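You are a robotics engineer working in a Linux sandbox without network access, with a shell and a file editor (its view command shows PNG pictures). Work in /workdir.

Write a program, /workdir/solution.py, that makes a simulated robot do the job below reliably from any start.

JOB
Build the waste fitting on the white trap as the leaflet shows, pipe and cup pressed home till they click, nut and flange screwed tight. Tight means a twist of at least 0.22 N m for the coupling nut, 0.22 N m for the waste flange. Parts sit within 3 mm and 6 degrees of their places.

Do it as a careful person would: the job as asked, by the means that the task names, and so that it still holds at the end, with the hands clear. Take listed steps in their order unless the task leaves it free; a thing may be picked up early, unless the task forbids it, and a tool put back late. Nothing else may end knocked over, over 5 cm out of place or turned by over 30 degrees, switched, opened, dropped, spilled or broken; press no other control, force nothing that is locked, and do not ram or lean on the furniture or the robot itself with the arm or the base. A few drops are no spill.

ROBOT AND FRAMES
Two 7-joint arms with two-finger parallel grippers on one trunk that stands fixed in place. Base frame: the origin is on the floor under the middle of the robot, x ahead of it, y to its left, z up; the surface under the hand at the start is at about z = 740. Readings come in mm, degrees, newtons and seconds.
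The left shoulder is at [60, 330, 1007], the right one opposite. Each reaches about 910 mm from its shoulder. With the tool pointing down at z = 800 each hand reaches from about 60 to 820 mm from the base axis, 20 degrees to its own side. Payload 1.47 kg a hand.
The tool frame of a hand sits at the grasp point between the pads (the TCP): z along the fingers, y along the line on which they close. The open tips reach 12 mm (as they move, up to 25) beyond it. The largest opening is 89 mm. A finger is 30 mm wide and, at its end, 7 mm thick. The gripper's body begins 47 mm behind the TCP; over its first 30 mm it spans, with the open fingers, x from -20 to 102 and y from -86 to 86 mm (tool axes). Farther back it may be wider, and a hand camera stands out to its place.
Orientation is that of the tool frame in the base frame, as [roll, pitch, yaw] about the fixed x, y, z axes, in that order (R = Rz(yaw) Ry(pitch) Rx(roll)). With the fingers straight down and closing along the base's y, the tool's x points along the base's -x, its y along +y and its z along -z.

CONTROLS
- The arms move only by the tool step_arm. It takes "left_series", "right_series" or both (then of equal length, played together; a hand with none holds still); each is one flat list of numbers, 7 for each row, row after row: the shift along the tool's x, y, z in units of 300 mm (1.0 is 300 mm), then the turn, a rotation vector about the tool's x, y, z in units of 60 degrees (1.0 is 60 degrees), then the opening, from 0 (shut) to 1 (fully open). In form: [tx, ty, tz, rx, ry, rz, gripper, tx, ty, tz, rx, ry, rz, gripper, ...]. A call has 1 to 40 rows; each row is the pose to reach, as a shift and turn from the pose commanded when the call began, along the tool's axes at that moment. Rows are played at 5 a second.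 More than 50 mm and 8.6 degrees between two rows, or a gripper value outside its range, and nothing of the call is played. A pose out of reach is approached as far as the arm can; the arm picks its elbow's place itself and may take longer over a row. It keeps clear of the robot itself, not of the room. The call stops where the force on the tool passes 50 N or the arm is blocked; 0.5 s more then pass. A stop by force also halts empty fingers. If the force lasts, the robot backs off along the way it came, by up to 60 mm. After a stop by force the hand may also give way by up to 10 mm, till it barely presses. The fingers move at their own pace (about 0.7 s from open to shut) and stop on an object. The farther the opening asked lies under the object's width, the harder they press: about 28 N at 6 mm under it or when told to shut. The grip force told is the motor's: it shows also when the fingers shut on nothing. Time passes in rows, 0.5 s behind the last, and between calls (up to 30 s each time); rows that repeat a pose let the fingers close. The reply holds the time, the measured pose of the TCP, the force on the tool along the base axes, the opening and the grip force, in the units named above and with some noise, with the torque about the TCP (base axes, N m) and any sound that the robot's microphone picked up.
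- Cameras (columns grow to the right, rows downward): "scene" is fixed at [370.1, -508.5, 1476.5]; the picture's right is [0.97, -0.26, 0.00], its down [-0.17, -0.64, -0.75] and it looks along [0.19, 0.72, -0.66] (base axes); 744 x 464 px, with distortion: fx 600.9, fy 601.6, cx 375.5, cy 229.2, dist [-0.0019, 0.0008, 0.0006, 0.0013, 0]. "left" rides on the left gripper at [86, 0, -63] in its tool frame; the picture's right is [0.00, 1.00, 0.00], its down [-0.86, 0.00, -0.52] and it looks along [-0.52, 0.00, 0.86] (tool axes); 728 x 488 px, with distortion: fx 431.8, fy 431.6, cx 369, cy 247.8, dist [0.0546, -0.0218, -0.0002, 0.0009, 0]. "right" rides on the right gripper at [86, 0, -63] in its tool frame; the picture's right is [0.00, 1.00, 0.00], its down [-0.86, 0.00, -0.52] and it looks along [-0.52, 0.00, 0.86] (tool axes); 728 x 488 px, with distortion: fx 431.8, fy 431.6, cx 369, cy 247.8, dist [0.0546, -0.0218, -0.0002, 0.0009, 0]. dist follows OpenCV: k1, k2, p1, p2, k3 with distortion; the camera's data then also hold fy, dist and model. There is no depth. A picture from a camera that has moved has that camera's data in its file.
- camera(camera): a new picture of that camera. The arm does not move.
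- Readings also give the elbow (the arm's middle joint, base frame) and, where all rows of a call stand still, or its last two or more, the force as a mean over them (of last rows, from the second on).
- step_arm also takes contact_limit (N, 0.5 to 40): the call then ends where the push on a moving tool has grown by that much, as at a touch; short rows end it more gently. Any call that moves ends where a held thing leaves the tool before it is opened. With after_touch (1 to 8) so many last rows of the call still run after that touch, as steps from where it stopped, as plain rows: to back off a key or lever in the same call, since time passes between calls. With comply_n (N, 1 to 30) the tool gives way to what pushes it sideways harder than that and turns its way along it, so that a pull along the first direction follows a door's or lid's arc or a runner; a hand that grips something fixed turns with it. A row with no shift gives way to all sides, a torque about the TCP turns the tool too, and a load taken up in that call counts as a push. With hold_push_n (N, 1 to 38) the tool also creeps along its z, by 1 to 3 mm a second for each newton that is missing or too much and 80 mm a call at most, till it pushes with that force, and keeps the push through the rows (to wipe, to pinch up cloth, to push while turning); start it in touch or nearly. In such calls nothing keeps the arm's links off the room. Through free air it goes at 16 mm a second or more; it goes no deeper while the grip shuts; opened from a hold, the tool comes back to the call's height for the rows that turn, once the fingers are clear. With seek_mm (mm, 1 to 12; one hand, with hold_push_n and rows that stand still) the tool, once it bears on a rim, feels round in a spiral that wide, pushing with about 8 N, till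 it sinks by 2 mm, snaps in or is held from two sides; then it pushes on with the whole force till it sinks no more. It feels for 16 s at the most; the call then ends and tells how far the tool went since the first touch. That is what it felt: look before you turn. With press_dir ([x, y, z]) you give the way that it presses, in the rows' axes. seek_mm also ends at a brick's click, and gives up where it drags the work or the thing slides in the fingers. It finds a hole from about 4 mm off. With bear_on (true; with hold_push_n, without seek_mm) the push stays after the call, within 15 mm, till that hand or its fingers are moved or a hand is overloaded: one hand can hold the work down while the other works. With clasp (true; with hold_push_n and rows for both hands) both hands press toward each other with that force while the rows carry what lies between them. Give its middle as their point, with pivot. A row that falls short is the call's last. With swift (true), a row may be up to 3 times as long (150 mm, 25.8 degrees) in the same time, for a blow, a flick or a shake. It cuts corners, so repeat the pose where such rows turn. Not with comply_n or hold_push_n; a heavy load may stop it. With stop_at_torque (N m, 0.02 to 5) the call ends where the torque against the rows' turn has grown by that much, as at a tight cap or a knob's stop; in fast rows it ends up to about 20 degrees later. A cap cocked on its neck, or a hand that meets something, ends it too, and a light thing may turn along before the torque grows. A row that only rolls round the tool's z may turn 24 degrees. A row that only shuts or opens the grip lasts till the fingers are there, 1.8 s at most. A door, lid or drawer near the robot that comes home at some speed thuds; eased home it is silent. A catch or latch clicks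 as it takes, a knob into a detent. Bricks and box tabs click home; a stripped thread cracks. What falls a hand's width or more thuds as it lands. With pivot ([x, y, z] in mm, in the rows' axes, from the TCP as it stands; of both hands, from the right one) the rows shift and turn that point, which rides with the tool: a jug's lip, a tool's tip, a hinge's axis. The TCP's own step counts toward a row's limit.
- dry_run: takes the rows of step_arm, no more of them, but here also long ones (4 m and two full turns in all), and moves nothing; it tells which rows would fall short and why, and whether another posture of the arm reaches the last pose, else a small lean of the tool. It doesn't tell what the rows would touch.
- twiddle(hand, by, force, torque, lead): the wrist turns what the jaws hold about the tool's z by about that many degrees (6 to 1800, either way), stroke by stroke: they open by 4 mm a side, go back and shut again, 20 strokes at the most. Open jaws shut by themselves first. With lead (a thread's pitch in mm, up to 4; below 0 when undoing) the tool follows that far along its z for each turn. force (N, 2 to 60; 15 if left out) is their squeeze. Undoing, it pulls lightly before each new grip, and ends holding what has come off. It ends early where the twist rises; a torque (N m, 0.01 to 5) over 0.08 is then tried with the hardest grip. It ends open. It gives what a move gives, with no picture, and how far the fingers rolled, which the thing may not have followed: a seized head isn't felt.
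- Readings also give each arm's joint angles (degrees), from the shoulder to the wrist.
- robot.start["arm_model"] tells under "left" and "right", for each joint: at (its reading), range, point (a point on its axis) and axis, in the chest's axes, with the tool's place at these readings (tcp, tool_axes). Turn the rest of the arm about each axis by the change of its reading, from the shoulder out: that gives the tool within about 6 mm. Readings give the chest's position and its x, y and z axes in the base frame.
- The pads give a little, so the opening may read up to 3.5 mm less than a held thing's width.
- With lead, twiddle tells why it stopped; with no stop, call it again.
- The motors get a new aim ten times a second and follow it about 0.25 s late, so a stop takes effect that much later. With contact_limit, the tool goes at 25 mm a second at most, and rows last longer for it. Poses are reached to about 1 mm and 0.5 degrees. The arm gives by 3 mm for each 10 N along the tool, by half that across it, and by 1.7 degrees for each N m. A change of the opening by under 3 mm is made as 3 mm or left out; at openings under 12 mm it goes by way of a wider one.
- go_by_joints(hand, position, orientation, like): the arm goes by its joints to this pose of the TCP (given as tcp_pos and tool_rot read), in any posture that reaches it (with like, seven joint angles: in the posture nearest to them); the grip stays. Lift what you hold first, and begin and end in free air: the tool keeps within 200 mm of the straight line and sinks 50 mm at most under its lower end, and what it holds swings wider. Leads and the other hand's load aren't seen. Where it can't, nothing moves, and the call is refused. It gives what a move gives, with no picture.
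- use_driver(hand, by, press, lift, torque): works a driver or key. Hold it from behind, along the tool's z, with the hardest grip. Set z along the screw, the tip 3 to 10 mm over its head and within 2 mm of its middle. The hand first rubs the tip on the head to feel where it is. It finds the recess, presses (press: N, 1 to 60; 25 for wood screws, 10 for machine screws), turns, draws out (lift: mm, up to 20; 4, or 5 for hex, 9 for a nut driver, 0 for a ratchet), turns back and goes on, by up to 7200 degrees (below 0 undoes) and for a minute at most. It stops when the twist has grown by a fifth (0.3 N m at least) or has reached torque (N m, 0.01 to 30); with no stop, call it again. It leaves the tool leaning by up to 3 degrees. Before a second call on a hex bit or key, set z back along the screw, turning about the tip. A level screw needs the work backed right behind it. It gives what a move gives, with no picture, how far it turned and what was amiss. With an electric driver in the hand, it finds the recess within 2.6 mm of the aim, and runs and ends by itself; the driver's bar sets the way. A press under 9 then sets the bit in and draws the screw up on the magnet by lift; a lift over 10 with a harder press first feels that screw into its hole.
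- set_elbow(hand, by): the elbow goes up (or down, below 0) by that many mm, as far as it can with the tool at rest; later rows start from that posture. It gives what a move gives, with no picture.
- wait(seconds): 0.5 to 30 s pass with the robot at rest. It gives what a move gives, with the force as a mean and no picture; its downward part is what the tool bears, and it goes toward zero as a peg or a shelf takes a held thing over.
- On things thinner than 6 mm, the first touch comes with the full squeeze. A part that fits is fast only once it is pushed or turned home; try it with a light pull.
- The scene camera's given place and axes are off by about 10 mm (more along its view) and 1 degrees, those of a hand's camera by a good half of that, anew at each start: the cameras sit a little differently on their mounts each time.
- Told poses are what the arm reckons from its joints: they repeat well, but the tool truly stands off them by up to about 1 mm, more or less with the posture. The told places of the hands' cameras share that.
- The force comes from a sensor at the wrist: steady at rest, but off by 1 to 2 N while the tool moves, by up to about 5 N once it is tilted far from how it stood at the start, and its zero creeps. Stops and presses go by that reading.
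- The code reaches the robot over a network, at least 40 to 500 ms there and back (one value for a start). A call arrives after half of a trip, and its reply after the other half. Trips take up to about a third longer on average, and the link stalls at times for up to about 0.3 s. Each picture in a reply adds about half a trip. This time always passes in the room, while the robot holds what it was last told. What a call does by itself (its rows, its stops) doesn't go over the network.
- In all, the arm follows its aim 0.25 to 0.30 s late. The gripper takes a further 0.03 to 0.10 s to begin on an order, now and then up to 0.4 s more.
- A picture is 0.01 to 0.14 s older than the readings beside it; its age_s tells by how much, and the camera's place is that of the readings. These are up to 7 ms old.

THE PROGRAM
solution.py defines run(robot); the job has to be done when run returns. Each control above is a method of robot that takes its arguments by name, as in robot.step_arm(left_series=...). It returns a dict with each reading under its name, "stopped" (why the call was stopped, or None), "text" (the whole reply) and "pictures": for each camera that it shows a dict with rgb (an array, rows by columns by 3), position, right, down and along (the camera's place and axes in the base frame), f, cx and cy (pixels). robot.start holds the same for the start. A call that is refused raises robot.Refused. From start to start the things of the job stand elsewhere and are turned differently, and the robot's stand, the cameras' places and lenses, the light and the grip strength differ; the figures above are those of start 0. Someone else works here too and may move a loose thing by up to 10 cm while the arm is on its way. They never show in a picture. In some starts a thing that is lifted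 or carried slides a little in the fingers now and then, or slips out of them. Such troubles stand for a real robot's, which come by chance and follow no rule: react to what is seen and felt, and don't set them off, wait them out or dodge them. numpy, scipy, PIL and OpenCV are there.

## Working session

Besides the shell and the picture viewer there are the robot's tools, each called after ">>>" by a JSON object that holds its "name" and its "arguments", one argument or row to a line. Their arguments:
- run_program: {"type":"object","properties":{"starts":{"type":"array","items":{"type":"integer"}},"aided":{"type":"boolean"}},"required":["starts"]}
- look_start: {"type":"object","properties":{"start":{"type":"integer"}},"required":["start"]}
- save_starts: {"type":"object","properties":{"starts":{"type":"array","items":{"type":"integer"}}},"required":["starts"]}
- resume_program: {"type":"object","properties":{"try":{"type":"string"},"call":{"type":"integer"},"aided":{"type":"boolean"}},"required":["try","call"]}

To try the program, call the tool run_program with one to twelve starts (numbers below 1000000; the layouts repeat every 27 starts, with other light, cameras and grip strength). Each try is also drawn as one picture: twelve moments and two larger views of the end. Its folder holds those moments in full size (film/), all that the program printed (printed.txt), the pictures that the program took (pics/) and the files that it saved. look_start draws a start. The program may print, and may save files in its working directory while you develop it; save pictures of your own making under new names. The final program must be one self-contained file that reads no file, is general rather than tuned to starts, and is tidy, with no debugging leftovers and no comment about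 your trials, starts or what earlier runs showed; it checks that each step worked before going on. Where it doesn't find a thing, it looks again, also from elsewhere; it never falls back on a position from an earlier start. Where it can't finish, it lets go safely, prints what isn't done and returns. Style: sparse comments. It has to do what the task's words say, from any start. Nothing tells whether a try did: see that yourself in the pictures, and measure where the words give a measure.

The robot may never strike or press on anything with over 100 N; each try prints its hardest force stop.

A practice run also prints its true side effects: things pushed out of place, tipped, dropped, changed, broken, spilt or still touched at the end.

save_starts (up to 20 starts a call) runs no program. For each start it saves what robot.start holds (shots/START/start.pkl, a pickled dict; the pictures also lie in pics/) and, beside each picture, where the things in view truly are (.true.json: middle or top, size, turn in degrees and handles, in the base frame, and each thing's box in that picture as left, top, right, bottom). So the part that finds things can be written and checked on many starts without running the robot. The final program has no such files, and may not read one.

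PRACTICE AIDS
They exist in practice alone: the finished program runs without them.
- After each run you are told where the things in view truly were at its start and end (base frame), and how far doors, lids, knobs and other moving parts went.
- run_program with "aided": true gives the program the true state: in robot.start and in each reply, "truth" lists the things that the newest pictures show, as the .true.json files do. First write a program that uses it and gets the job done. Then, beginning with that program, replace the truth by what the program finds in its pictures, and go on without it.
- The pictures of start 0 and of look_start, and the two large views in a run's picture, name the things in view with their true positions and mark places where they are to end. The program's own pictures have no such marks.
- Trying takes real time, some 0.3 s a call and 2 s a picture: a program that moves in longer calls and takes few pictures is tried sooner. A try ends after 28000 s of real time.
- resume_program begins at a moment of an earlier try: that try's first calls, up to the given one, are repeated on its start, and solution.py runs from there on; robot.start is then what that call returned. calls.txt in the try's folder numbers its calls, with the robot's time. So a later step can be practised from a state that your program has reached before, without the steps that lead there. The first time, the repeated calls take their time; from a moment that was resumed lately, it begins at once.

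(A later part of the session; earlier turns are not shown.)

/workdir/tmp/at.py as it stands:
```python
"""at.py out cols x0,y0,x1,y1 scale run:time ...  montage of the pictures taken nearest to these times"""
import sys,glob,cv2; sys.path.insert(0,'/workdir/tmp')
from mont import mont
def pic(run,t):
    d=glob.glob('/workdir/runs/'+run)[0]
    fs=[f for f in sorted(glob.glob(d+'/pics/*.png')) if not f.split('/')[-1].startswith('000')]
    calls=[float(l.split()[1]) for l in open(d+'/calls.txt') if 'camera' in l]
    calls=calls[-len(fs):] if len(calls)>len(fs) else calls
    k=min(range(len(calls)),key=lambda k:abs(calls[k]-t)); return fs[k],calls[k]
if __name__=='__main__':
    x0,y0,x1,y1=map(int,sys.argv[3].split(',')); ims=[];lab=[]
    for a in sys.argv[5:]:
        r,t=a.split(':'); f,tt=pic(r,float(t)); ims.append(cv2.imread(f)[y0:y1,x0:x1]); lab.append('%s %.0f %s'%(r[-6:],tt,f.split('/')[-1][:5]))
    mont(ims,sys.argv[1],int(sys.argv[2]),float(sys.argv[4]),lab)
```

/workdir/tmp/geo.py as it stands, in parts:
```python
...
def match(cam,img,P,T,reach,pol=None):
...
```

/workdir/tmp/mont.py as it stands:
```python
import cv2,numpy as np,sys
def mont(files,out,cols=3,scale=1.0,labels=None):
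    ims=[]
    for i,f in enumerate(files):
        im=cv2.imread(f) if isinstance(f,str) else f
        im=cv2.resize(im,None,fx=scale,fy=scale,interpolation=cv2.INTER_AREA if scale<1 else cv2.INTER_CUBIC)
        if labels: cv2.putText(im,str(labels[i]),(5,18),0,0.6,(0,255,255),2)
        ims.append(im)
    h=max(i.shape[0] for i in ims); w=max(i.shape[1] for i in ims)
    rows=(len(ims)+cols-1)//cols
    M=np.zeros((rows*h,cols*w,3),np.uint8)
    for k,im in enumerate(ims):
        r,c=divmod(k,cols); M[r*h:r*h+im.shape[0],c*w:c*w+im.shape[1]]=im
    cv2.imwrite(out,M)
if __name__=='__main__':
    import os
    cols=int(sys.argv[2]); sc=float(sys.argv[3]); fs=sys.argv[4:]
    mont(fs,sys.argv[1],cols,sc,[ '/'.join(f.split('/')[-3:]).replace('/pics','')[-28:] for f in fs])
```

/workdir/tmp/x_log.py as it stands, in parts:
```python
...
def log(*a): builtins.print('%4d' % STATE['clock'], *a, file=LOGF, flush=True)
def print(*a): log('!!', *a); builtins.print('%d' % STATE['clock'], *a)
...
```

>>> {"name": "run_program", "arguments": {
  "starts": [235,236,237,238,239,240,241,242,243,244,245,246],
  "aided": true
}}

```text
start 235: the program ran to its end; ended at 672 s after 350 calls; force stops 0; side effects: none; picture: runs/095_start235/film.png
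truly, at the start (base frame, mm): pipe seal middle [699.0, 278.0, 744.0], turned -10.0 degrees; waste gasket middle [647.0, -377.0, 744.0], turned -159.0 degrees; basin plug middle [720.0, -181.0, 755.0], turned 150.0 degrees; tail pipe middle [519.0, 152.0, 756.0], turned 142.0 degrees; coupling nut middle [695.0, 168.0, 751.0], turned -79.0 degrees; waste cup middle [552.0, -354.0, 762.0], turned -71.0 degrees; waste flange middle [409.0, -101.0, 754.0], turned 89.0 degrees
truly, at the end (base frame, mm): pipe seal middle [651.0, 0.0, 836.0], turned -42.0 degrees; waste gasket middle [650.0, 0.0, 908.0], turned -101.0 degrees; basin plug middle [650.0, 0.0, 916.0], turned 164.0 degrees; tail pipe middle [650.0, 0.0, 842.0], turned -132.0 degrees; coupling nut middle [650.0, 0.0, 833.0], turned -98.0 degrees; waste cup middle [650.0, 0.0, 886.0], turned -47.0 degrees; waste flange middle [650.0, 0.0, 906.0], turned 81.0 degrees
672 the waste fitting is built

start 236: the program ran to its end; ended at 663 s after 343 calls; force stops 0; side effects: none; picture: runs/095_start236/film.png
truly, at the start (base frame, mm): pipe seal middle [589.0, 211.0, 744.0], turned -100.0 degrees; waste gasket middle [640.0, -144.0, 744.0], turned 56.0 degrees; basin plug middle [508.0, -13.0, 755.0], turned -4.0 degrees; tail pipe middle [470.0, 90.0, 756.0], turned 143.0 degrees; coupling nut middle [604.0, 343.0, 751.0], turned 110.0 degrees; waste cup middle [660.0, 135.0, 762.0], turned -164.0 degrees; waste flange middle [697.0, -242.0, 754.0], turned 139.0 degrees
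truly, at the end (base frame, mm): waste gasket middle [651.0, 0.0, 908.0], turned 51.0 degrees; basin plug middle [650.0, 0.0, 916.0], turned 3.0 degrees; tail pipe middle [650.0, 0.0, 842.0], turned -76.0 degrees; coupling nut middle [650.0, 0.0, 833.0], turned 70.0 degrees; waste cup middle [650.0, 0.0, 886.0], turned -175.0 degrees; waste flange middle [650.0, 0.0, 906.0], turned 142.0 degrees
662 the waste fitting is built

start 237: the program ran to its end; ended at 775 s after 377 calls; force stops 0; side effects: none; picture: runs/095_start237/film.png
truly, at the start (base frame, mm): pipe seal middle [697.0, 284.0, 744.0], turned 131.0 degrees; waste gasket middle [384.0, -55.0, 744.0], turned -158.0 degrees; basin plug middle [622.0, -216.0, 755.0], turned -82.0 degrees; tail pipe middle [478.0, 4.0, 756.0], turned 144.0 degrees; coupling nut middle [655.0, 182.0, 751.0], turned -22.0 degrees; waste cup middle [620.0, -345.0, 762.0], turned 100.0 degrees; waste flange middle [683.0, -92.0, 754.0], turned 33.0 degrees
truly, at the end (base frame, mm): pipe seal middle [600.0, 50.0, 836.0], turned 106.0 degrees; waste gasket middle [600.0, 50.0, 908.0], turned -148.0 degrees; basin plug middle [600.0, 49.0, 916.0], turned -65.0 degrees; tail pipe middle [600.0, 50.0, 842.0], turned -56.0 degrees; coupling nut middle [600.0, 50.0, 833.0], turned -52.0 degrees; waste cup middle [600.0, 50.0, 886.0], turned 134.0 degrees; waste flange middle [600.0, 50.0, 906.0], turned 38.0 degrees
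492 gasket: it is no longer where it was
703 plug: it does not show in the fingers
704 plug: it slipped out of the fingers
774 the waste fitting is built

start 238: the program ran to its end; ended at 681 s after 365 calls; force stops 0; side effects: none; picture: runs/095_start238/film.png
truly, at the start (base frame, mm): pipe seal middle [521.0, 217.0, 744.0], turned -40.0 degrees; waste gasket middle [561.0, -128.0, 744.0], turned 139.0 degrees; basin plug middle [325.0, -78.0, 755.0], turned -51.0 degrees; tail pipe middle [626.0, 370.0, 756.0], turned -85.0 degrees; coupling nut middle [632.0, 256.0, 751.0], turned -31.0 degrees; waste cup middle [683.0, -66.0, 762.0], turned -13.0 degrees; waste flange middle [442.0, 4.0, 754.0], turned 123.0 degrees
truly, at the end (base frame, mm): waste gasket middle [601.0, 50.0, 908.0], turned 144.0 degrees; basin plug middle [600.0, 50.0, 916.0], turned -16.0 degrees; tail pipe middle [600.0, 50.0, 842.0], turned -109.0 degrees; coupling nut middle [600.0, 50.0, 833.0], turned -58.0 degrees; waste cup middle [600.0, 50.0, 886.0], turned -12.0 degrees; waste flange middle [600.0, 50.0, 906.0], turned 104.0 degrees
680 the waste fitting is built

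start 239: the program ran to its end; ended at 702 s after 396 calls; force stops 0; side effects: none; picture: runs/095_start239/film.png
truly, at the start (base frame, mm): pipe seal middle [670.0, 300.0, 744.0], turned 153.0 degrees; waste gasket middle [484.0, 88.0, 744.0], turned 118.0 degrees; basin plug middle [562.0, -224.0, 755.0], turned -30.0 degrees; tail pipe middle [701.0, 157.0, 756.0], turned -134.0 degrees; coupling nut middle [495.0, -62.0, 751.0], turned -112.0 degrees; waste cup middle [647.0, -93.0, 762.0], turned 159.0 degrees; waste flange middle [659.0, -277.0, 754.0], turned -10.0 degrees
truly, at the end (base frame, mm): pipe seal middle [600.0, 50.0, 836.0], turned 126.0 degrees; waste gasket middle [600.0, 50.0, 908.0], turned 117.0 degrees; basin plug middle [600.0, 49.0, 916.0], turned -6.0 degrees; tail pipe middle [600.0, 50.0, 842.0], turned -106.0 degrees; coupling nut middle [600.0, 50.0, 833.0], turned -95.0 degrees; waste cup middle [600.0, 50.0, 886.0], turned 170.0 degrees; waste flange middle [600.0, 50.0, 906.0], turned 13.0 degrees
702 the waste fitting is built

start 240: the program ran to its end; ended at 826 s after 420 calls; force stops 0; side effects: none; picture: runs/095_start240/film.png
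truly, at the start (base frame, mm): pipe seal middle [675.0, 182.0, 744.0], turned 95.0 degrees; waste gasket middle [701.0, -331.0, 744.0], turned 115.0 degrees; basin plug middle [576.0, -122.0, 755.0], turned 42.0 degrees; tail pipe middle [593.0, 195.0, 756.0], turned 30.0 degrees; coupling nut middle [477.0, 74.0, 751.0], turned 125.0 degrees; waste cup middle [694.0, -154.0, 762.0], turned 10.0 degrees; waste flange middle [477.0, -249.0, 754.0], turned 56.0 degrees
truly, at the end (base frame, mm): waste gasket middle [600.0, 50.0, 908.0], turned 153.0 degrees; basin plug middle [600.0, 50.0, 916.0], turned 66.0 degrees; tail pipe middle [600.0, 50.0, 842.0], turned -131.0 degrees; coupling nut middle [600.0, 50.0, 833.0], turned 119.0 degrees; waste cup middle [600.0, 50.0, 886.0], turned 37.0 degrees; waste flange middle [600.0, 50.0, 906.0], turned 86.0 degrees
129 pipe: it is no longer where it was
267 seal: it slipped out of the fingers
826 the waste fitting is built

start 241: the program ran to its end; ended at 1203 s after 503 calls; force stops 0; side effects: none; picture: runs/095_start241/film.png
truly, at the start (base frame, mm): pipe seal middle [496.0, 209.0, 744.0], turned 177.0 degrees; waste gasket middle [644.0, -143.0, 744.0], turned 104.0 degrees; basin plug middle [726.0, -129.0, 755.0], turned -41.0 degrees; tail pipe middle [507.0, 57.0, 756.0], turned -57.0 degrees; coupling nut middle [767.0, 51.0, 751.0], turned 113.0 degrees; waste cup middle [686.0, 309.0, 762.0], turned 167.0 degrees; waste flange middle [611.0, -242.0, 754.0], turned 125.0 degrees
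truly, at the end (base frame, mm): waste gasket middle [685.0, 168.0, 749.0], turned -142.0 degrees; basin plug middle [726.0, -129.0, 755.0], turned -41.0 degrees; tail pipe middle [650.0, 100.0, 842.0], turned -75.0 degrees; coupling nut middle [650.0, 100.0, 833.0], turned 136.0 degrees; waste cup middle [359.0, -78.0, 765.0], turned 127.0 degrees; waste flange middle [611.0, -242.0, 754.0], turned 125.0 degrees
584 gasket: it does not sit on the stack
657 gasket: the fingers did not get it
714 gasket: the fingers did not get it
771 gasket: the fingers did not get it
854 gasket: there is no free way for the hand
891 gasket: there is no free way for the hand
927 gasket: there is no free way for the hand
1072 gasket: the fingers did not get it
1077 gasket: there is no free way for the hand
1136 gasket: the fingers did not get it
1141 gasket: there is no free way for the hand
1197 gasket: the fingers did not get it
1202 not fitted: gasket, flange, plug

start 242: the program ran to its end; ended at 792 s after 399 calls; force stops 0; side effects: none; picture: runs/095_start242/film.png
truly, at the start (base frame, mm): pipe seal middle [801.0, 234.0, 744.0], turned -97.0 degrees; waste gasket middle [640.0, 189.0, 744.0], turned 170.0 degrees; basin plug middle [722.0, -92.0, 755.0], turned 14.0 degrees; tail pipe middle [727.0, 100.0, 756.0], turned -43.0 degrees; coupling nut middle [463.0, -12.0, 751.0], turned -135.0 degrees; waste cup middle [531.0, -310.0, 762.0], turned 139.0 degrees; waste flange middle [672.0, -196.0, 754.0], turned -118.0 degrees
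truly, at the end (base frame, mm): waste gasket middle [600.0, 50.0, 908.0], turned 150.0 degrees; tail pipe middle [600.0, 50.0, 842.0], turned -105.0 degrees; coupling nut middle [600.0, 50.0, 833.0], turned -116.0 degrees; waste cup middle [600.0, 50.0, 886.0], turned -179.0 degrees
617 flange: it slipped out of the fingers
791 the waste fitting is built

start 243: the program ran to its end; ended at 777 s after 384 calls; force stops 0; side effects: none; picture: runs/095_start243/film.png
truly, at the start (base frame, mm): pipe seal middle [405.0, 234.0, 744.0], turned -121.0 degrees; waste gasket middle [699.0, -18.0, 744.0], turned 45.0 degrees; basin plug middle [619.0, -108.0, 755.0], turned -152.0 degrees; tail pipe middle [612.0, 256.0, 756.0], turned 157.0 degrees; coupling nut middle [715.0, 392.0, 751.0], turned -138.0 degrees; waste cup middle [523.0, -57.0, 762.0], turned 139.0 degrees; waste flange middle [496.0, 97.0, 754.0], turned -131.0 degrees
truly, at the end (base frame, mm): waste gasket middle [601.0, 100.0, 908.0], turned 115.0 degrees; basin plug middle [600.0, 100.0, 916.0], turned -124.0 degrees; tail pipe middle [600.0, 100.0, 842.0], turned 45.0 degrees; coupling nut middle [600.0, 100.0, 833.0], turned -178.0 degrees; waste cup middle [600.0, 100.0, 886.0], turned 166.0 degrees; waste flange middle [600.0, 100.0, 906.0], turned -115.0 degrees
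171 seal: it is no longer where it was
263 seal: it does not slide home
776 the waste fitting is built

start 244: the program ran to its end; ended at 695 s after 363 calls; force stops 0; side effects: none; picture: runs/095_start244/film.png
truly, at the start (base frame, mm): pipe seal middle [470.0, 196.0, 744.0], turned -40.0 degrees; waste gasket middle [766.0, 97.0, 744.0], turned 134.0 degrees; basin plug middle [656.0, -135.0, 755.0], turned -79.0 degrees; tail pipe middle [711.0, 269.0, 756.0], turned 3.0 degrees; coupling nut middle [573.0, -83.0, 751.0], turned -146.0 degrees; waste cup middle [482.0, 90.0, 762.0], turned 125.0 degrees; waste flange middle [642.0, -266.0, 754.0], turned -38.0 degrees
truly, at the end (base frame, mm): waste gasket middle [650.0, 50.0, 908.0], turned 28.0 degrees; basin plug middle [650.0, 50.0, 916.0], turned -66.0 degrees; tail pipe middle [650.0, 50.0, 842.0], turned 115.0 degrees; coupling nut middle [650.0, 50.0, 833.0], turned -128.0 degrees; waste cup middle [650.0, 50.0, 886.0], turned 127.0 degrees; waste flange middle [650.0, 50.0, 906.0], turned -20.0 degrees
97 pipe: it is no longer where it was
694 the waste fitting is built

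start 245: the program ran to its end; ended at 826 s after 412 calls; force stops 0; side effects: none; picture: runs/095_start245/film.png
truly, at the start (base frame, mm): pipe seal middle [701.0, 50.0, 744.0], turned -72.0 degrees; waste gasket middle [708.0, -374.0, 744.0], turned 71.0 degrees; basin plug middle [492.0, -305.0, 755.0], turned 12.0 degrees; tail pipe middle [661.0, 204.0, 756.0], turned -95.0 degrees; coupling nut middle [580.0, 91.0, 751.0], turned -126.0 degrees; waste cup middle [424.0, -49.0, 762.0], turned 36.0 degrees; waste flange middle [468.0, -154.0, 754.0], turned -161.0 degrees
truly, at the end (base frame, mm): waste gasket middle [600.0, -50.0, 908.0], turned -5.0 degrees; basin plug middle [600.0, -50.0, 916.0], turned 43.0 degrees; tail pipe middle [600.0, -50.0, 842.0], turned 19.0 degrees; coupling nut middle [600.0, -50.0, 833.0], turned -150.0 degrees; waste cup middle [600.0, -50.0, 886.0], turned 42.0 degrees; waste flange middle [600.0, -50.0, 906.0], turned -169.0 degrees
113 pipe: it slipped out of the fingers
571 gasket: it slipped out of the fingers
825 the waste fitting is built

start 246: the program ran to its end; ended at 802 s after 383 calls; force stops 0; side effects: none; picture: runs/095_start246/film.png
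truly, at the start (base frame, mm): pipe seal middle [567.0, 204.0, 744.0], turned -78.0 degrees; waste gasket middle [456.0, 156.0, 744.0], turned -104.0 degrees; basin plug middle [471.0, -227.0, 755.0], turned 19.0 degrees; tail pipe middle [740.0, 253.0, 756.0], turned -152.0 degrees; coupling nut middle [482.0, 2.0, 751.0], turned 27.0 degrees; waste cup middle [703.0, -38.0, 762.0], turned -126.0 degrees; waste flange middle [676.0, -137.0, 754.0], turned 118.0 degrees
truly, at the end (base frame, mm): pipe seal middle [600.0, 50.0, 836.0], turned -89.0 degrees; waste gasket middle [600.0, 50.0, 908.0], turned -129.0 degrees; basin plug middle [601.0, 50.0, 916.0], turned 51.0 degrees; tail pipe middle [600.0, 50.0, 842.0], turned -105.0 degrees; coupling nut middle [600.0, 50.0, 833.0], turned 27.0 degrees; waste cup middle [600.0, 50.0, 886.0], turned -126.0 degrees; waste flange middle [600.0, 50.0, 906.0], turned 131.0 degrees
802 the waste fitting is built
```

```bash
cd /workdir && awk '$1>=420 && $1<=930' runs/095_start241/log.txt | cut -c1-220; python3 tmp/summ.py 095
```

```text
 423   >> ['fingers rolled: 1070.0', 'strokes: 8', 'stopped: the twist at the wrist rose to the torque asked for']
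 430   stack [-0.5  0.1 81.4] 0.81 err [-0.3  0.9 -1.4] tilt 0/0
 430 state cup after call 192
 430 == cup
 430 take left [686.1 310.1 784.5] [ 0. -0.  0.] effort 0
 443   shut w 55.6 low corner 23.9 [ 0.6  0.5 -0.3]
 445   load [ 0.3 -0.2 -0. ] turn 0.6 [0.76, 0.76] w 55.6 err [-0.6  0.5 -0.9] tilt 0/0
 449   load [-0.6 -0.1  0.3] turn 0.2 [0.74, 0.74] w 55.6 err [-0.3  0.8 -0.4] tilt 1/1
 453   load [ 0.   0.4 -0. ] turn 0.1 [0.73, 0.73] w 55.6 err [ 0.1  0.2 -0.8] tilt 1/0
 463   let go l [650.1 100.4 909.2] [-22.  -0.  -0.] w55.6 F[-0.1 -0.1  0.3] [ -0.1  -0.4 124.5]
 469   stack [ -0.1   0.  124.6] 0.86 err [ 0.1  0.8 -0.6] tilt 0/0
 474   gauge 39 -> 38.9 asked 39.0
 485   push 12  tips [  0.3   0.4 169.6] w 39.6 [ 0.2  0.1 11.2]
 488   >> ['heard: snap']
 488   push 20  tips [  0.1   0.9 168.5] w 37.9 [-0.6  1.1 20. ]
 490   >> ['stopped in row 5 (left hand): the held thing left the tool']
 494   stack [ -0.4  -0.1 123.1] 0.87 err [-0.2  0.7 -1.1] tilt 0/0
 494 state gasket after call 233
 494 == gasket
 494 take left [ 648.9 -116.9  767.1] [-15.   9.  -0.] effort 57
 508   touch True low corner 0.6 [0.3 0.7 0. ]
 513   shut w 9.2 low corner 1.3 [ 0.  -0.3 -0.3]
 515   load [-0.5  0.   0.4] turn 0.4 [0.76, 0.76] w 9.2 err [ 0.3  0.  -0.9] tilt 0/0
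 519   load [-8.1 -0.5 -0.5] turn 16.8 [0.23, 0.49] w 4.0 err [4.4 2.4 3.1] tilt 17/17
 521   load [-0.1 -0.4  0.2] turn 0.2 [0.5, 0.5] w 4.0 err [3.4 2.  3.5] tilt 0/4
 529   push 6  tips [ 13.9  18.5 178.7] w 4.0 [0.2 0.3 6. ]
 531   load [ 1.2 -0.2 -2.7] turn 0.8 [0.27, 0.45] w 4.0 err [3.7 2.4 5.7] tilt 1/1
 533   load [ 0.   0.1 -0.3] turn 0.2 [0.52, 0.53] w 4.0 err [4.2 2.8 5.5] tilt 1/1
 535   load [0.1 0.1 0.1] turn 0.3 [0.49, 0.49] w 4.0 err [3.5 2.6 5. ] tilt 0/2
 545   push 6  tips [ 14.   19.2 178. ] w 4.0 [0.3 0.2 5.7]
 547   load [ 0.   0.1 -0.8] turn 0.4 [0.44, 0.46] w 4.0 err [3.5 2.8 5. ] tilt 0/0
 560   >> ['the left tool went since the first touch: [4.7, 10.8, -6.3]', 'stopped in row 8 (left hand): it sank and bears again, or is held from two sides']
 560   push 8 {'seek_mm': 4} tips [ 18.1  30.  171.9] w 4.3 [0.8 0.9 0.4]
 561   let go l [658.3 133.1 933.5] [-17.  25.   0.] w4.3 F[0.8 0.2 1.6] [  3.2  10.2 168.5]
 564   push 9  tips [ 18.3  29.3 169.9] w 4.3 [1.  0.3 8. ]
 568   push 2.5  tips [ 18.6  29.9 170. ] w 12.0 [1.1 1.1 2.2]
 574   >> ['heard: thud']
 584   stack None 0.3 
 584 !! gasket: it does not sit on the stack
 600   stack None 0.36 
 609 loose gasket(691,165) flange(610,-239) plug(725,-127)
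 620   perched 0.78 [43.1 65.8 10.8] err [0.1 0.6 1.5] tilt 11/171
 620   confirm True turned 11 [0.0, 0.0] err [0.1 0.6 1.5] tilt 11/171
 620 == gasket
 620 take left [699.1 189.  774.2] [-15.  -0.   0.] effort 78
 653   touch True low corner 6.7 [ 0.4 -0.1 -0.2]
 657   shut w 0.0 low corner 13.1 [ 0.1  0.3 -0.5]
 657 !! gasket: the fingers did not get it
 662   shut w 0.0 low corner 42.8 [ 0.3 -0.1 -0.7]
 665 loose gasket(693,167) flange(610,-239) plug(725,-127)
 675   perched 0.80 [43.  65.8 10.8] err [0.1 0.6 1.4] tilt 11/171
 675   confirm True turned 11 [0.0, 0.19] err [0.1 0.6 1.4] tilt 11/171
 675 == gasket
 675 take left [699.  189.1 774.2] [-15.  -0.   0.] effort 78
 708   touch True low corner 6.6 [ 0.5  0.  -0.5]
 714   shut w 0.0 low corner 13.1 [ 0.3  0.2 -0.5]
 714 !! gasket: the fingers did not get it
 719   shut w 0.0 low corner 42.9 [ 0.4  0.2 -1.1]
 722 loose gasket(693,166) flange(610,-239) plug(725,-127)
 733   perched 0.81 [42.9 65.8  8.9] err [-0.   0.6 -0.4] tilt 11/171
 733   confirm True turned 11 [0.0, 0.18] err [-0.   0.6 -0.4] tilt 11/171
 733 == gasket
 733 take left [698.9 189.  772.3] [-15.  -0.   0.] effort 88
 765   touch True low corner 6.8 [0.1 0.2 0.1]
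 771   shut w 0.0 low corner 11.6 [ 0.4 -0.2 -0.7]
 771 !! gasket: the fingers did not get it
 776   shut w 0.0 low corner 41.4 [ 0.4  0.4 -0.6]
 779 loose gasket(692,168) flange(610,-239) plug(725,-127)
 789   perched 0.81 [42.7 68.  10. ] err [-0.3  0.8  0.7] tilt 11/171
 789   confirm True turned 11 [0.0, 0.0] err [-0.3  0.8  0.7] tilt 11/171
 789 == gasket
 789 nudge
 844 loose gasket(692,175) flange(610,-239) plug(725,-127)
 854   perched 0.82 [42.4 74.8  8.5] err [0.5 0.6 0.1] tilt 9/172
 854   confirm True turned 9 [0.0, 0.0] err [0.5 0.6 0.1] tilt 9/172
 854 take left [692.4 198.9 771.9] [ 0. -0.  0.] effort 53
 854 !! gasket: there is no free way for the hand
 880 loose gasket(692,175) flange(610,-239) plug(725,-127)
 891   perched 0.81 [42.1 74.7  8.1] err [ 0.2  0.5 -0.3] tilt 9/172
 891   confirm True turned 9 [0.0, 0.0] err [ 0.2  0.5 -0.3] tilt 9/172
 891 == gasket
 891 take left [692.1 198.7 771.5] [ 0. -0.  0.] effort 52
 891 !! gasket: there is no free way for the hand
 916 loose gasket(692,176) flange(610,-239) plug(725,-127)
 927   perched 0.83 [42.3 74.7  8.9] err [0.3 0.5 0.5] tilt 10/172
 927   confirm True turned 10 [0.0, 0.0] err [0.3 0.5 0.5] tilt 10/172
 927 == gasket
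 927 take left [692.3 198.8 772.3] [ 0. -0.  0.] effort 52
 927 !! gasket: there is no free way for the hand
095_start235 pi 28N 64.1 se 22N 90.9 nu N 81.2 cu 20N 123.9 ga 13N 164.0 fl 6N 152.3 pl 6N 159.6
      110 pipe load [0.4 0.2 0.7] turn 0.6 [0.44, 0.49] w 31.2 err [ 0.7  0.6 -0.2] tilt 1/0
095_start236 pi 20N 65.0 se 19N 91.0 nu N 80.9 cu 28N 123.2 ga 13N 163.9 fl N 152.2 pl N 159.8
095_start237 pi 28N 64.2 se 13N 93.3 nu N 81.3 cu 20N 123.5 ga 13N 163.3 fl N 151.6 pl 6N 160.2
095_start238 pi 20N 64.5 se 13N 93.5 nu N 81.5 cu 35N 123.5 ga 16N 163.3 fl N 151.6 pl 6N 159.4
095_start239 pi 28N 64.5 se 13N 92.2 nu 6N 81.8 cu 20N 123.2 ga 13N 163.5 fl N 151.7 pl 6N 159.6
      100 pipe lay
095_start240 pi 28N 63.9 se 13N 91.5 nu N 81.7 cu 28N 123.1 ga 16N 163.5 fl 6N 151.7 pl 6N 158.7
      106 pipe lay
      151 pipe lay
095_start241 pi 20N 64.5 se 16N 91.5 nu 6N 81.4 cu 20N 123.1 ga 9N None fl N None pl N None
      519 gasket load [-8.1 -0.5 -0.5] turn 16.8 [0.23, 0.49] w 4.0 err [4.4 2.4 3.1] tilt 17/17
      531 gasket load [ 1.2 -0.2 -2.7] turn 0.8 [0.27, 0.45] w 4.0 err [3.7 2.4 5.7] tilt 1/1
      535 gasket load [0.1 0.1 0.1] turn 0.3 [0.49, 0.49] w 4.0 err [3.5 2.6 5. ] tilt 0/2
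      547 gasket load [ 0.   0.1 -0.8] turn 0.4 [0.44, 0.46] w 4.0 err [3.5 2.8 5. ] tilt 0/0
      560 gasket ['the left tool went since the first touch: [4.7, 10.8, -6.3]', 'stopped in row 8 (left hand): it sank and bears again, or is held from two sides
      560 gasket seek
      574 gasket ['heard: thud']
      1202 gasket ['heard: pop, thud']
095_start242 pi 28N 64.9 se 19N 90.0 nu 6N 80.9 cu 28N 123.8 ga 13N 163.0 fl 6N 152.1 pl N 161.0
095_start243 pi 20N 64.6 se 16N 91.7 nu N 81.3 cu 20N 123.8 ga 16N 163.7 fl 6N 152.3 pl 6N 159.5
095_start244 pi 20N 64.7 se 16N 93.6 nu N 81.8 cu 20N 123.6 ga 13N 163.5 fl N 151.8 pl N 158.8
095_start245 pi 28N 64.8 se 13N 91.8 nu N 80.9 cu 28N 123.5 ga 16N 163.3 fl N 151.1 pl 6N 160.2
      108 pipe lay
      151 pipe lay
      572 gasket ['heard: thud']
095_start246 pi 28N 64.4 se 19N 91.1 nu N 81.8 cu 28N 123.5 ga 19N 163.8 fl 6N 152.2 pl 6N 161.0
      117 pipe lay
```

```bash
cd /workdir && awk '$1>=927' runs/095_start241/log.txt | cut -c1-220; tail -12 runs/095_start241/calls.txt; python3 tmp/at.py tmp/m.png 4 0,0,728,488 0.55 095_start241:515 095_start241:519 095_start241:521 095_start241:531 095_start241:547 095_start241:612 095_start241:648 095_start241:650 095_start241:1130 095_start241:1186 095_start241:1190 095_start241:1200
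```

```text
 927   perched 0.83 [42.3 74.7  8.9] err [0.3 0.5 0.5] tilt 10/172
 927   confirm True turned 10 [0.0, 0.0] err [0.3 0.5 0.5] tilt 10/172
 927 == gasket
 927 take left [692.3 198.8 772.3] [ 0. -0.  0.] effort 52
 927 !! gasket: there is no free way for the hand
 952 loose gasket(692,175) flange(610,-239) plug(725,-127)
 963   perched 0.79 [42.1 74.8  8.7] err [0.2 0.6 0.4] tilt 8/172
 963   confirm True turned 8 [0.0, 0.0] err [0.2 0.6 0.4] tilt 8/172
 963 == gasket
 963 nudge
1018 loose gasket(693,175) flange(610,-239) plug(725,-127)
1027   repose [-24.  14.  33. 103.   9.  49. -47.]
1032   perched 0.83 [42.9 75.3  9.3] err [-0.   1.1  0.9] tilt 10/172
1032   confirm True turned 10 [0.0, 0.23] err [-0.   1.1  0.9] tilt 10/172
1032 take left [692.9 199.3 772.7] [ 0. -0.  0.] effort 51
1066   touch True low corner 0.9 [0.1 0.1 0. ]
1072   shut w 0.0 low corner 10.6 [ 1.5 -0.2  2.2]
1072 !! gasket: the fingers did not get it
1077   shut w 0.0 low corner 39.9 [ 0.2 -0.1 -0.3]
1077 !! gasket: there is no free way for the hand
1081   shut w 0.0 low corner 69.4 [ 0.3 -0.2 -1. ]
1084 loose gasket(696,176) flange(610,-239) plug(725,-127)
1095   perched 0.82 [46.2 76.   9.5] err [0.2 0.8 1.1] tilt 9/172
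1095   confirm True turned 9 [0.0, 0.0] err [0.2 0.8 1.1] tilt 9/172
1095 == gasket
1095 take left [696.2 200.  772.9] [ 0. -0.  0.] effort 48
1128   touch True low corner 0.8 [0.4 0.  0.4]
1136   >> ['stopped in row 2 (left hand): the held thing left the tool']
1136   shut w 0.0 low corner 9.9 [0.8 0.9 2.2]
1136 !! gasket: the fingers did not get it
1141   shut w 0.0 low corner 40.0 [ 0.4 -0.3 -0.8]
1141 !! gasket: there is no free way for the hand
1149 loose gasket(684,168) flange(610,-239) plug(725,-127)
1159   perched 0.77 [34.6 67.5  9.4] err [0.6 1.4 0.1] tilt 11/170
1159   confirm True turned 11 [0.0, 0.0] err [0.6 1.4 0.1] tilt 11/170
1159 == gasket
1159 take left [690.6 190.8 772.8] [-15.  -0.   0.] effort 83
1190   touch True low corner 6.5 [0.7 0.1 0.1]
1197   shut w 0.0 low corner 11.5 [ 0.6 -0.2 -0.4]
1197 !! gasket: the fingers did not get it
1202   >> ['heard: pop, thud']
1202 !! not fitted: gasket, flange, plug
492 1185.5 s step_arm
493 1185.8 s camera
494 1187.3 s step_arm
495 1189.2 s step_arm
496 1190.9 s step_arm
497 1192.0 s step_arm
498 1193.0 s step_arm
499 1194.1 s step_arm
500 1195.2 s step_arm
501 1196.2 s step_arm
502 1197.9 s step_arm
503 1202.7 s step_arm
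```

View /workdir/tmp/m.png

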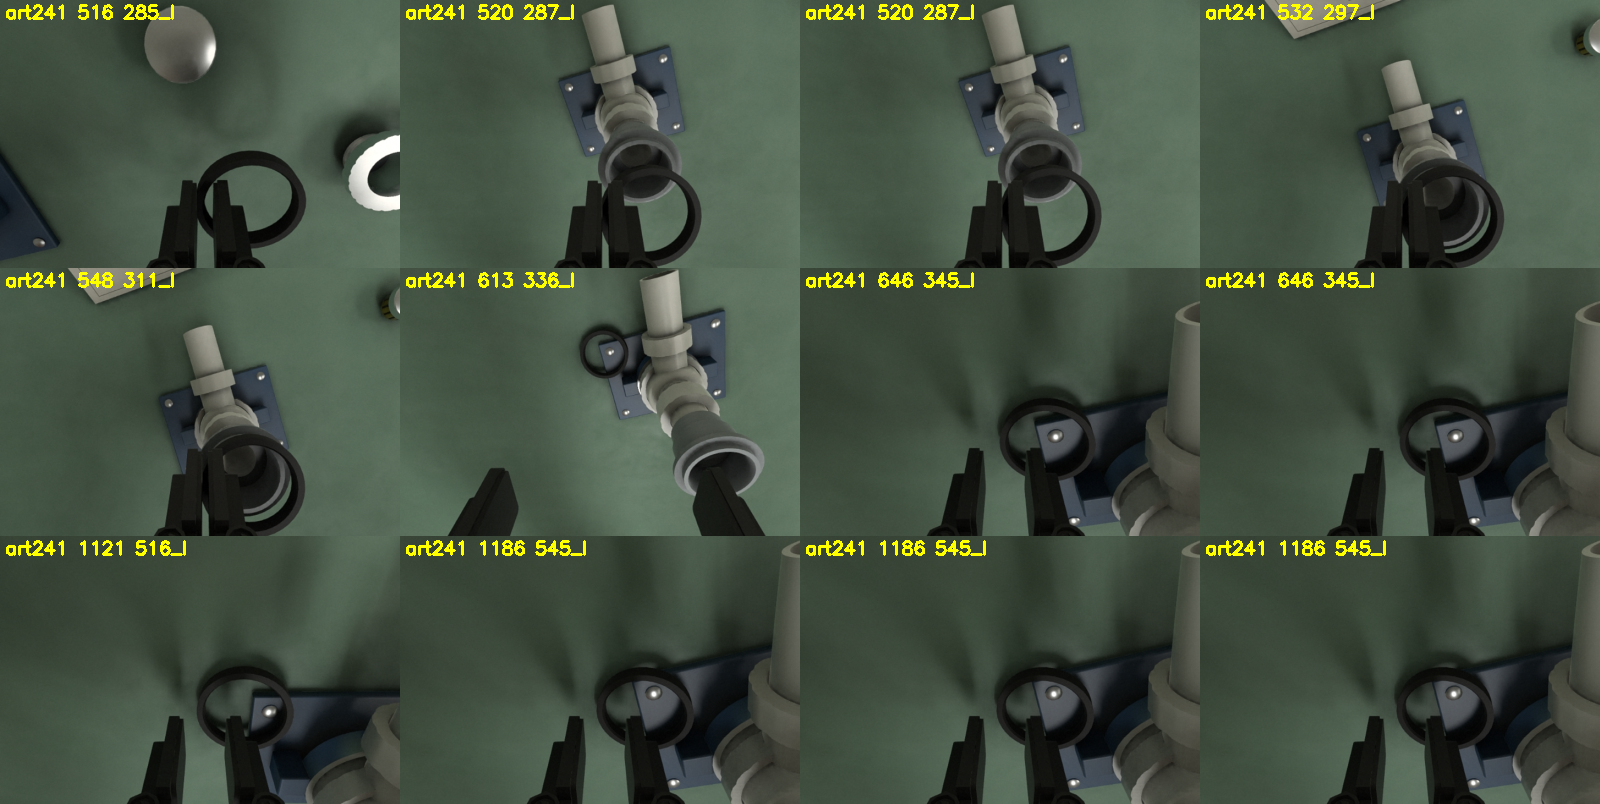

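View /workdir/runs/095_start241/film.png

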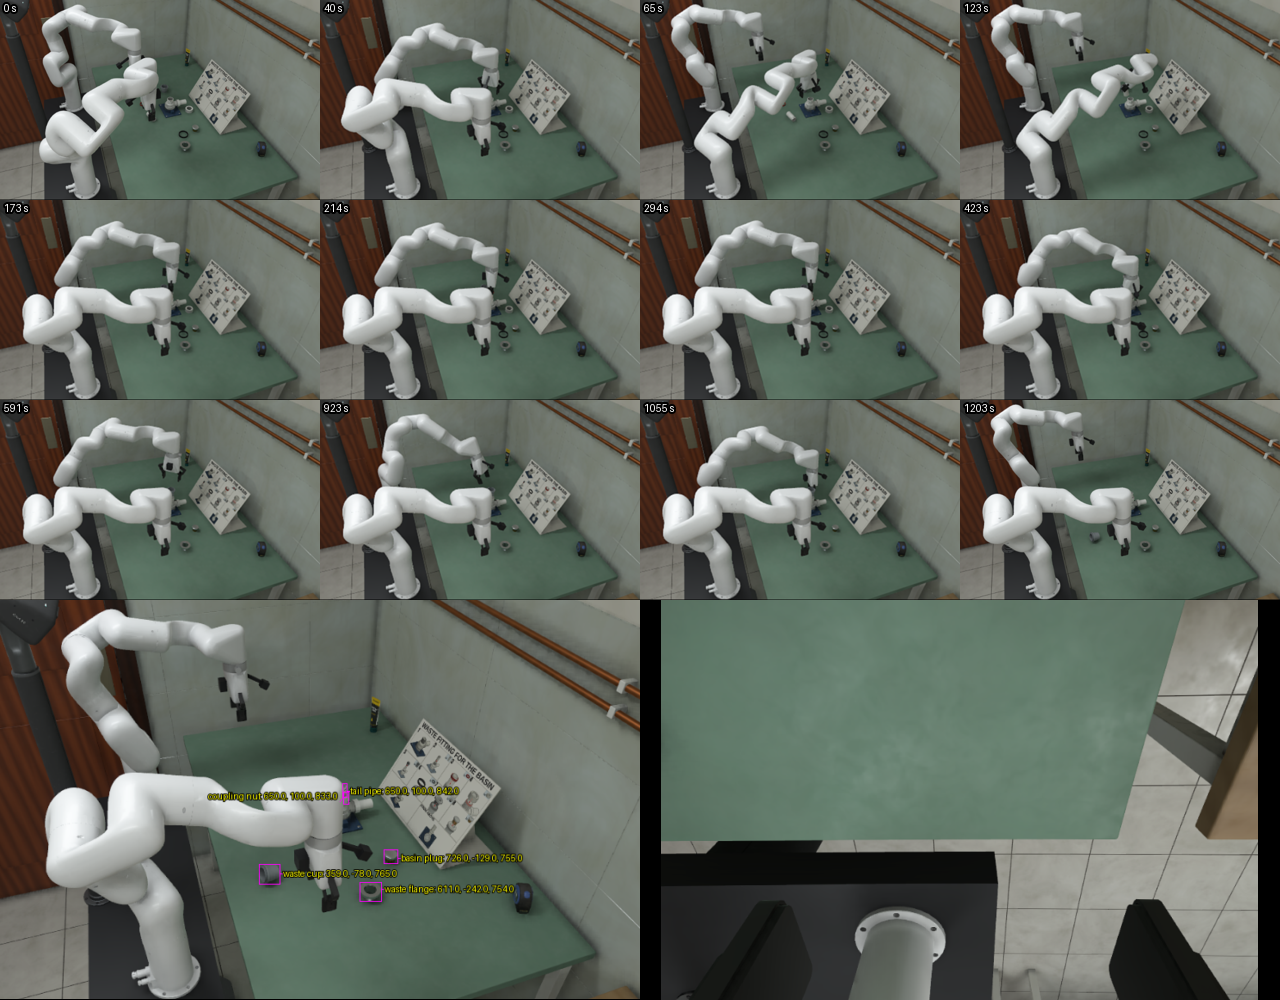

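```bash
cd /workdir && python3 - <<'E'
import glob,re,collections
C=collections.defaultdict(collections.Counter); S=collections.Counter()
for f in sorted(glob.glob('runs/0[6-9]*/log.txt')):
    name=None; seen=set()
    for l in open(f):
        b=l[5:]
        if b.startswith('=='): name=b[3:].strip()
        m=re.match(r'  load .* w ([\d.]+)',b)
        if m and name:
            w=float(m[1]); C[name][round(w)]+=1
            if name in('seal','gasket') and w<dict(seal=10.2,gasket=7.8)[name] and (f,name) not in seen: seen.add((f,name)); print(f[5:-8],name,l.strip()[:110])
        m=re.match(r'  shut w ([\d.]+)',b)
        if m and float(m[1])<9: S[round(float(m[1]),1)]+=1
for n in C: print(n,sorted(C[n].items()))
print(sorted(S.items()))
E
```

```text
095_start241 gasket 519   load [-8.1 -0.5 -0.5] turn 16.8 [0.23, 0.49] w 4.0 err [4.4 2.4 3.1] tilt 17/17
pipe [(31, 382), (32, 115)]
seal [(11, 56), (12, 465)]
nut [(49, 141), (50, 262)]
cup [(46, 2), (54, 109), (55, 139), (56, 145)]
gasket [(4, 6), (9, 319), (10, 136)]
flange [(37, 6), (38, 7), (58, 263), (59, 169)]
plug [(30, 4), (31, 2), (39, 126), (40, 375)]
[(0.0, 122), (8.7, 5), (8.8, 14), (8.9, 2)]
```

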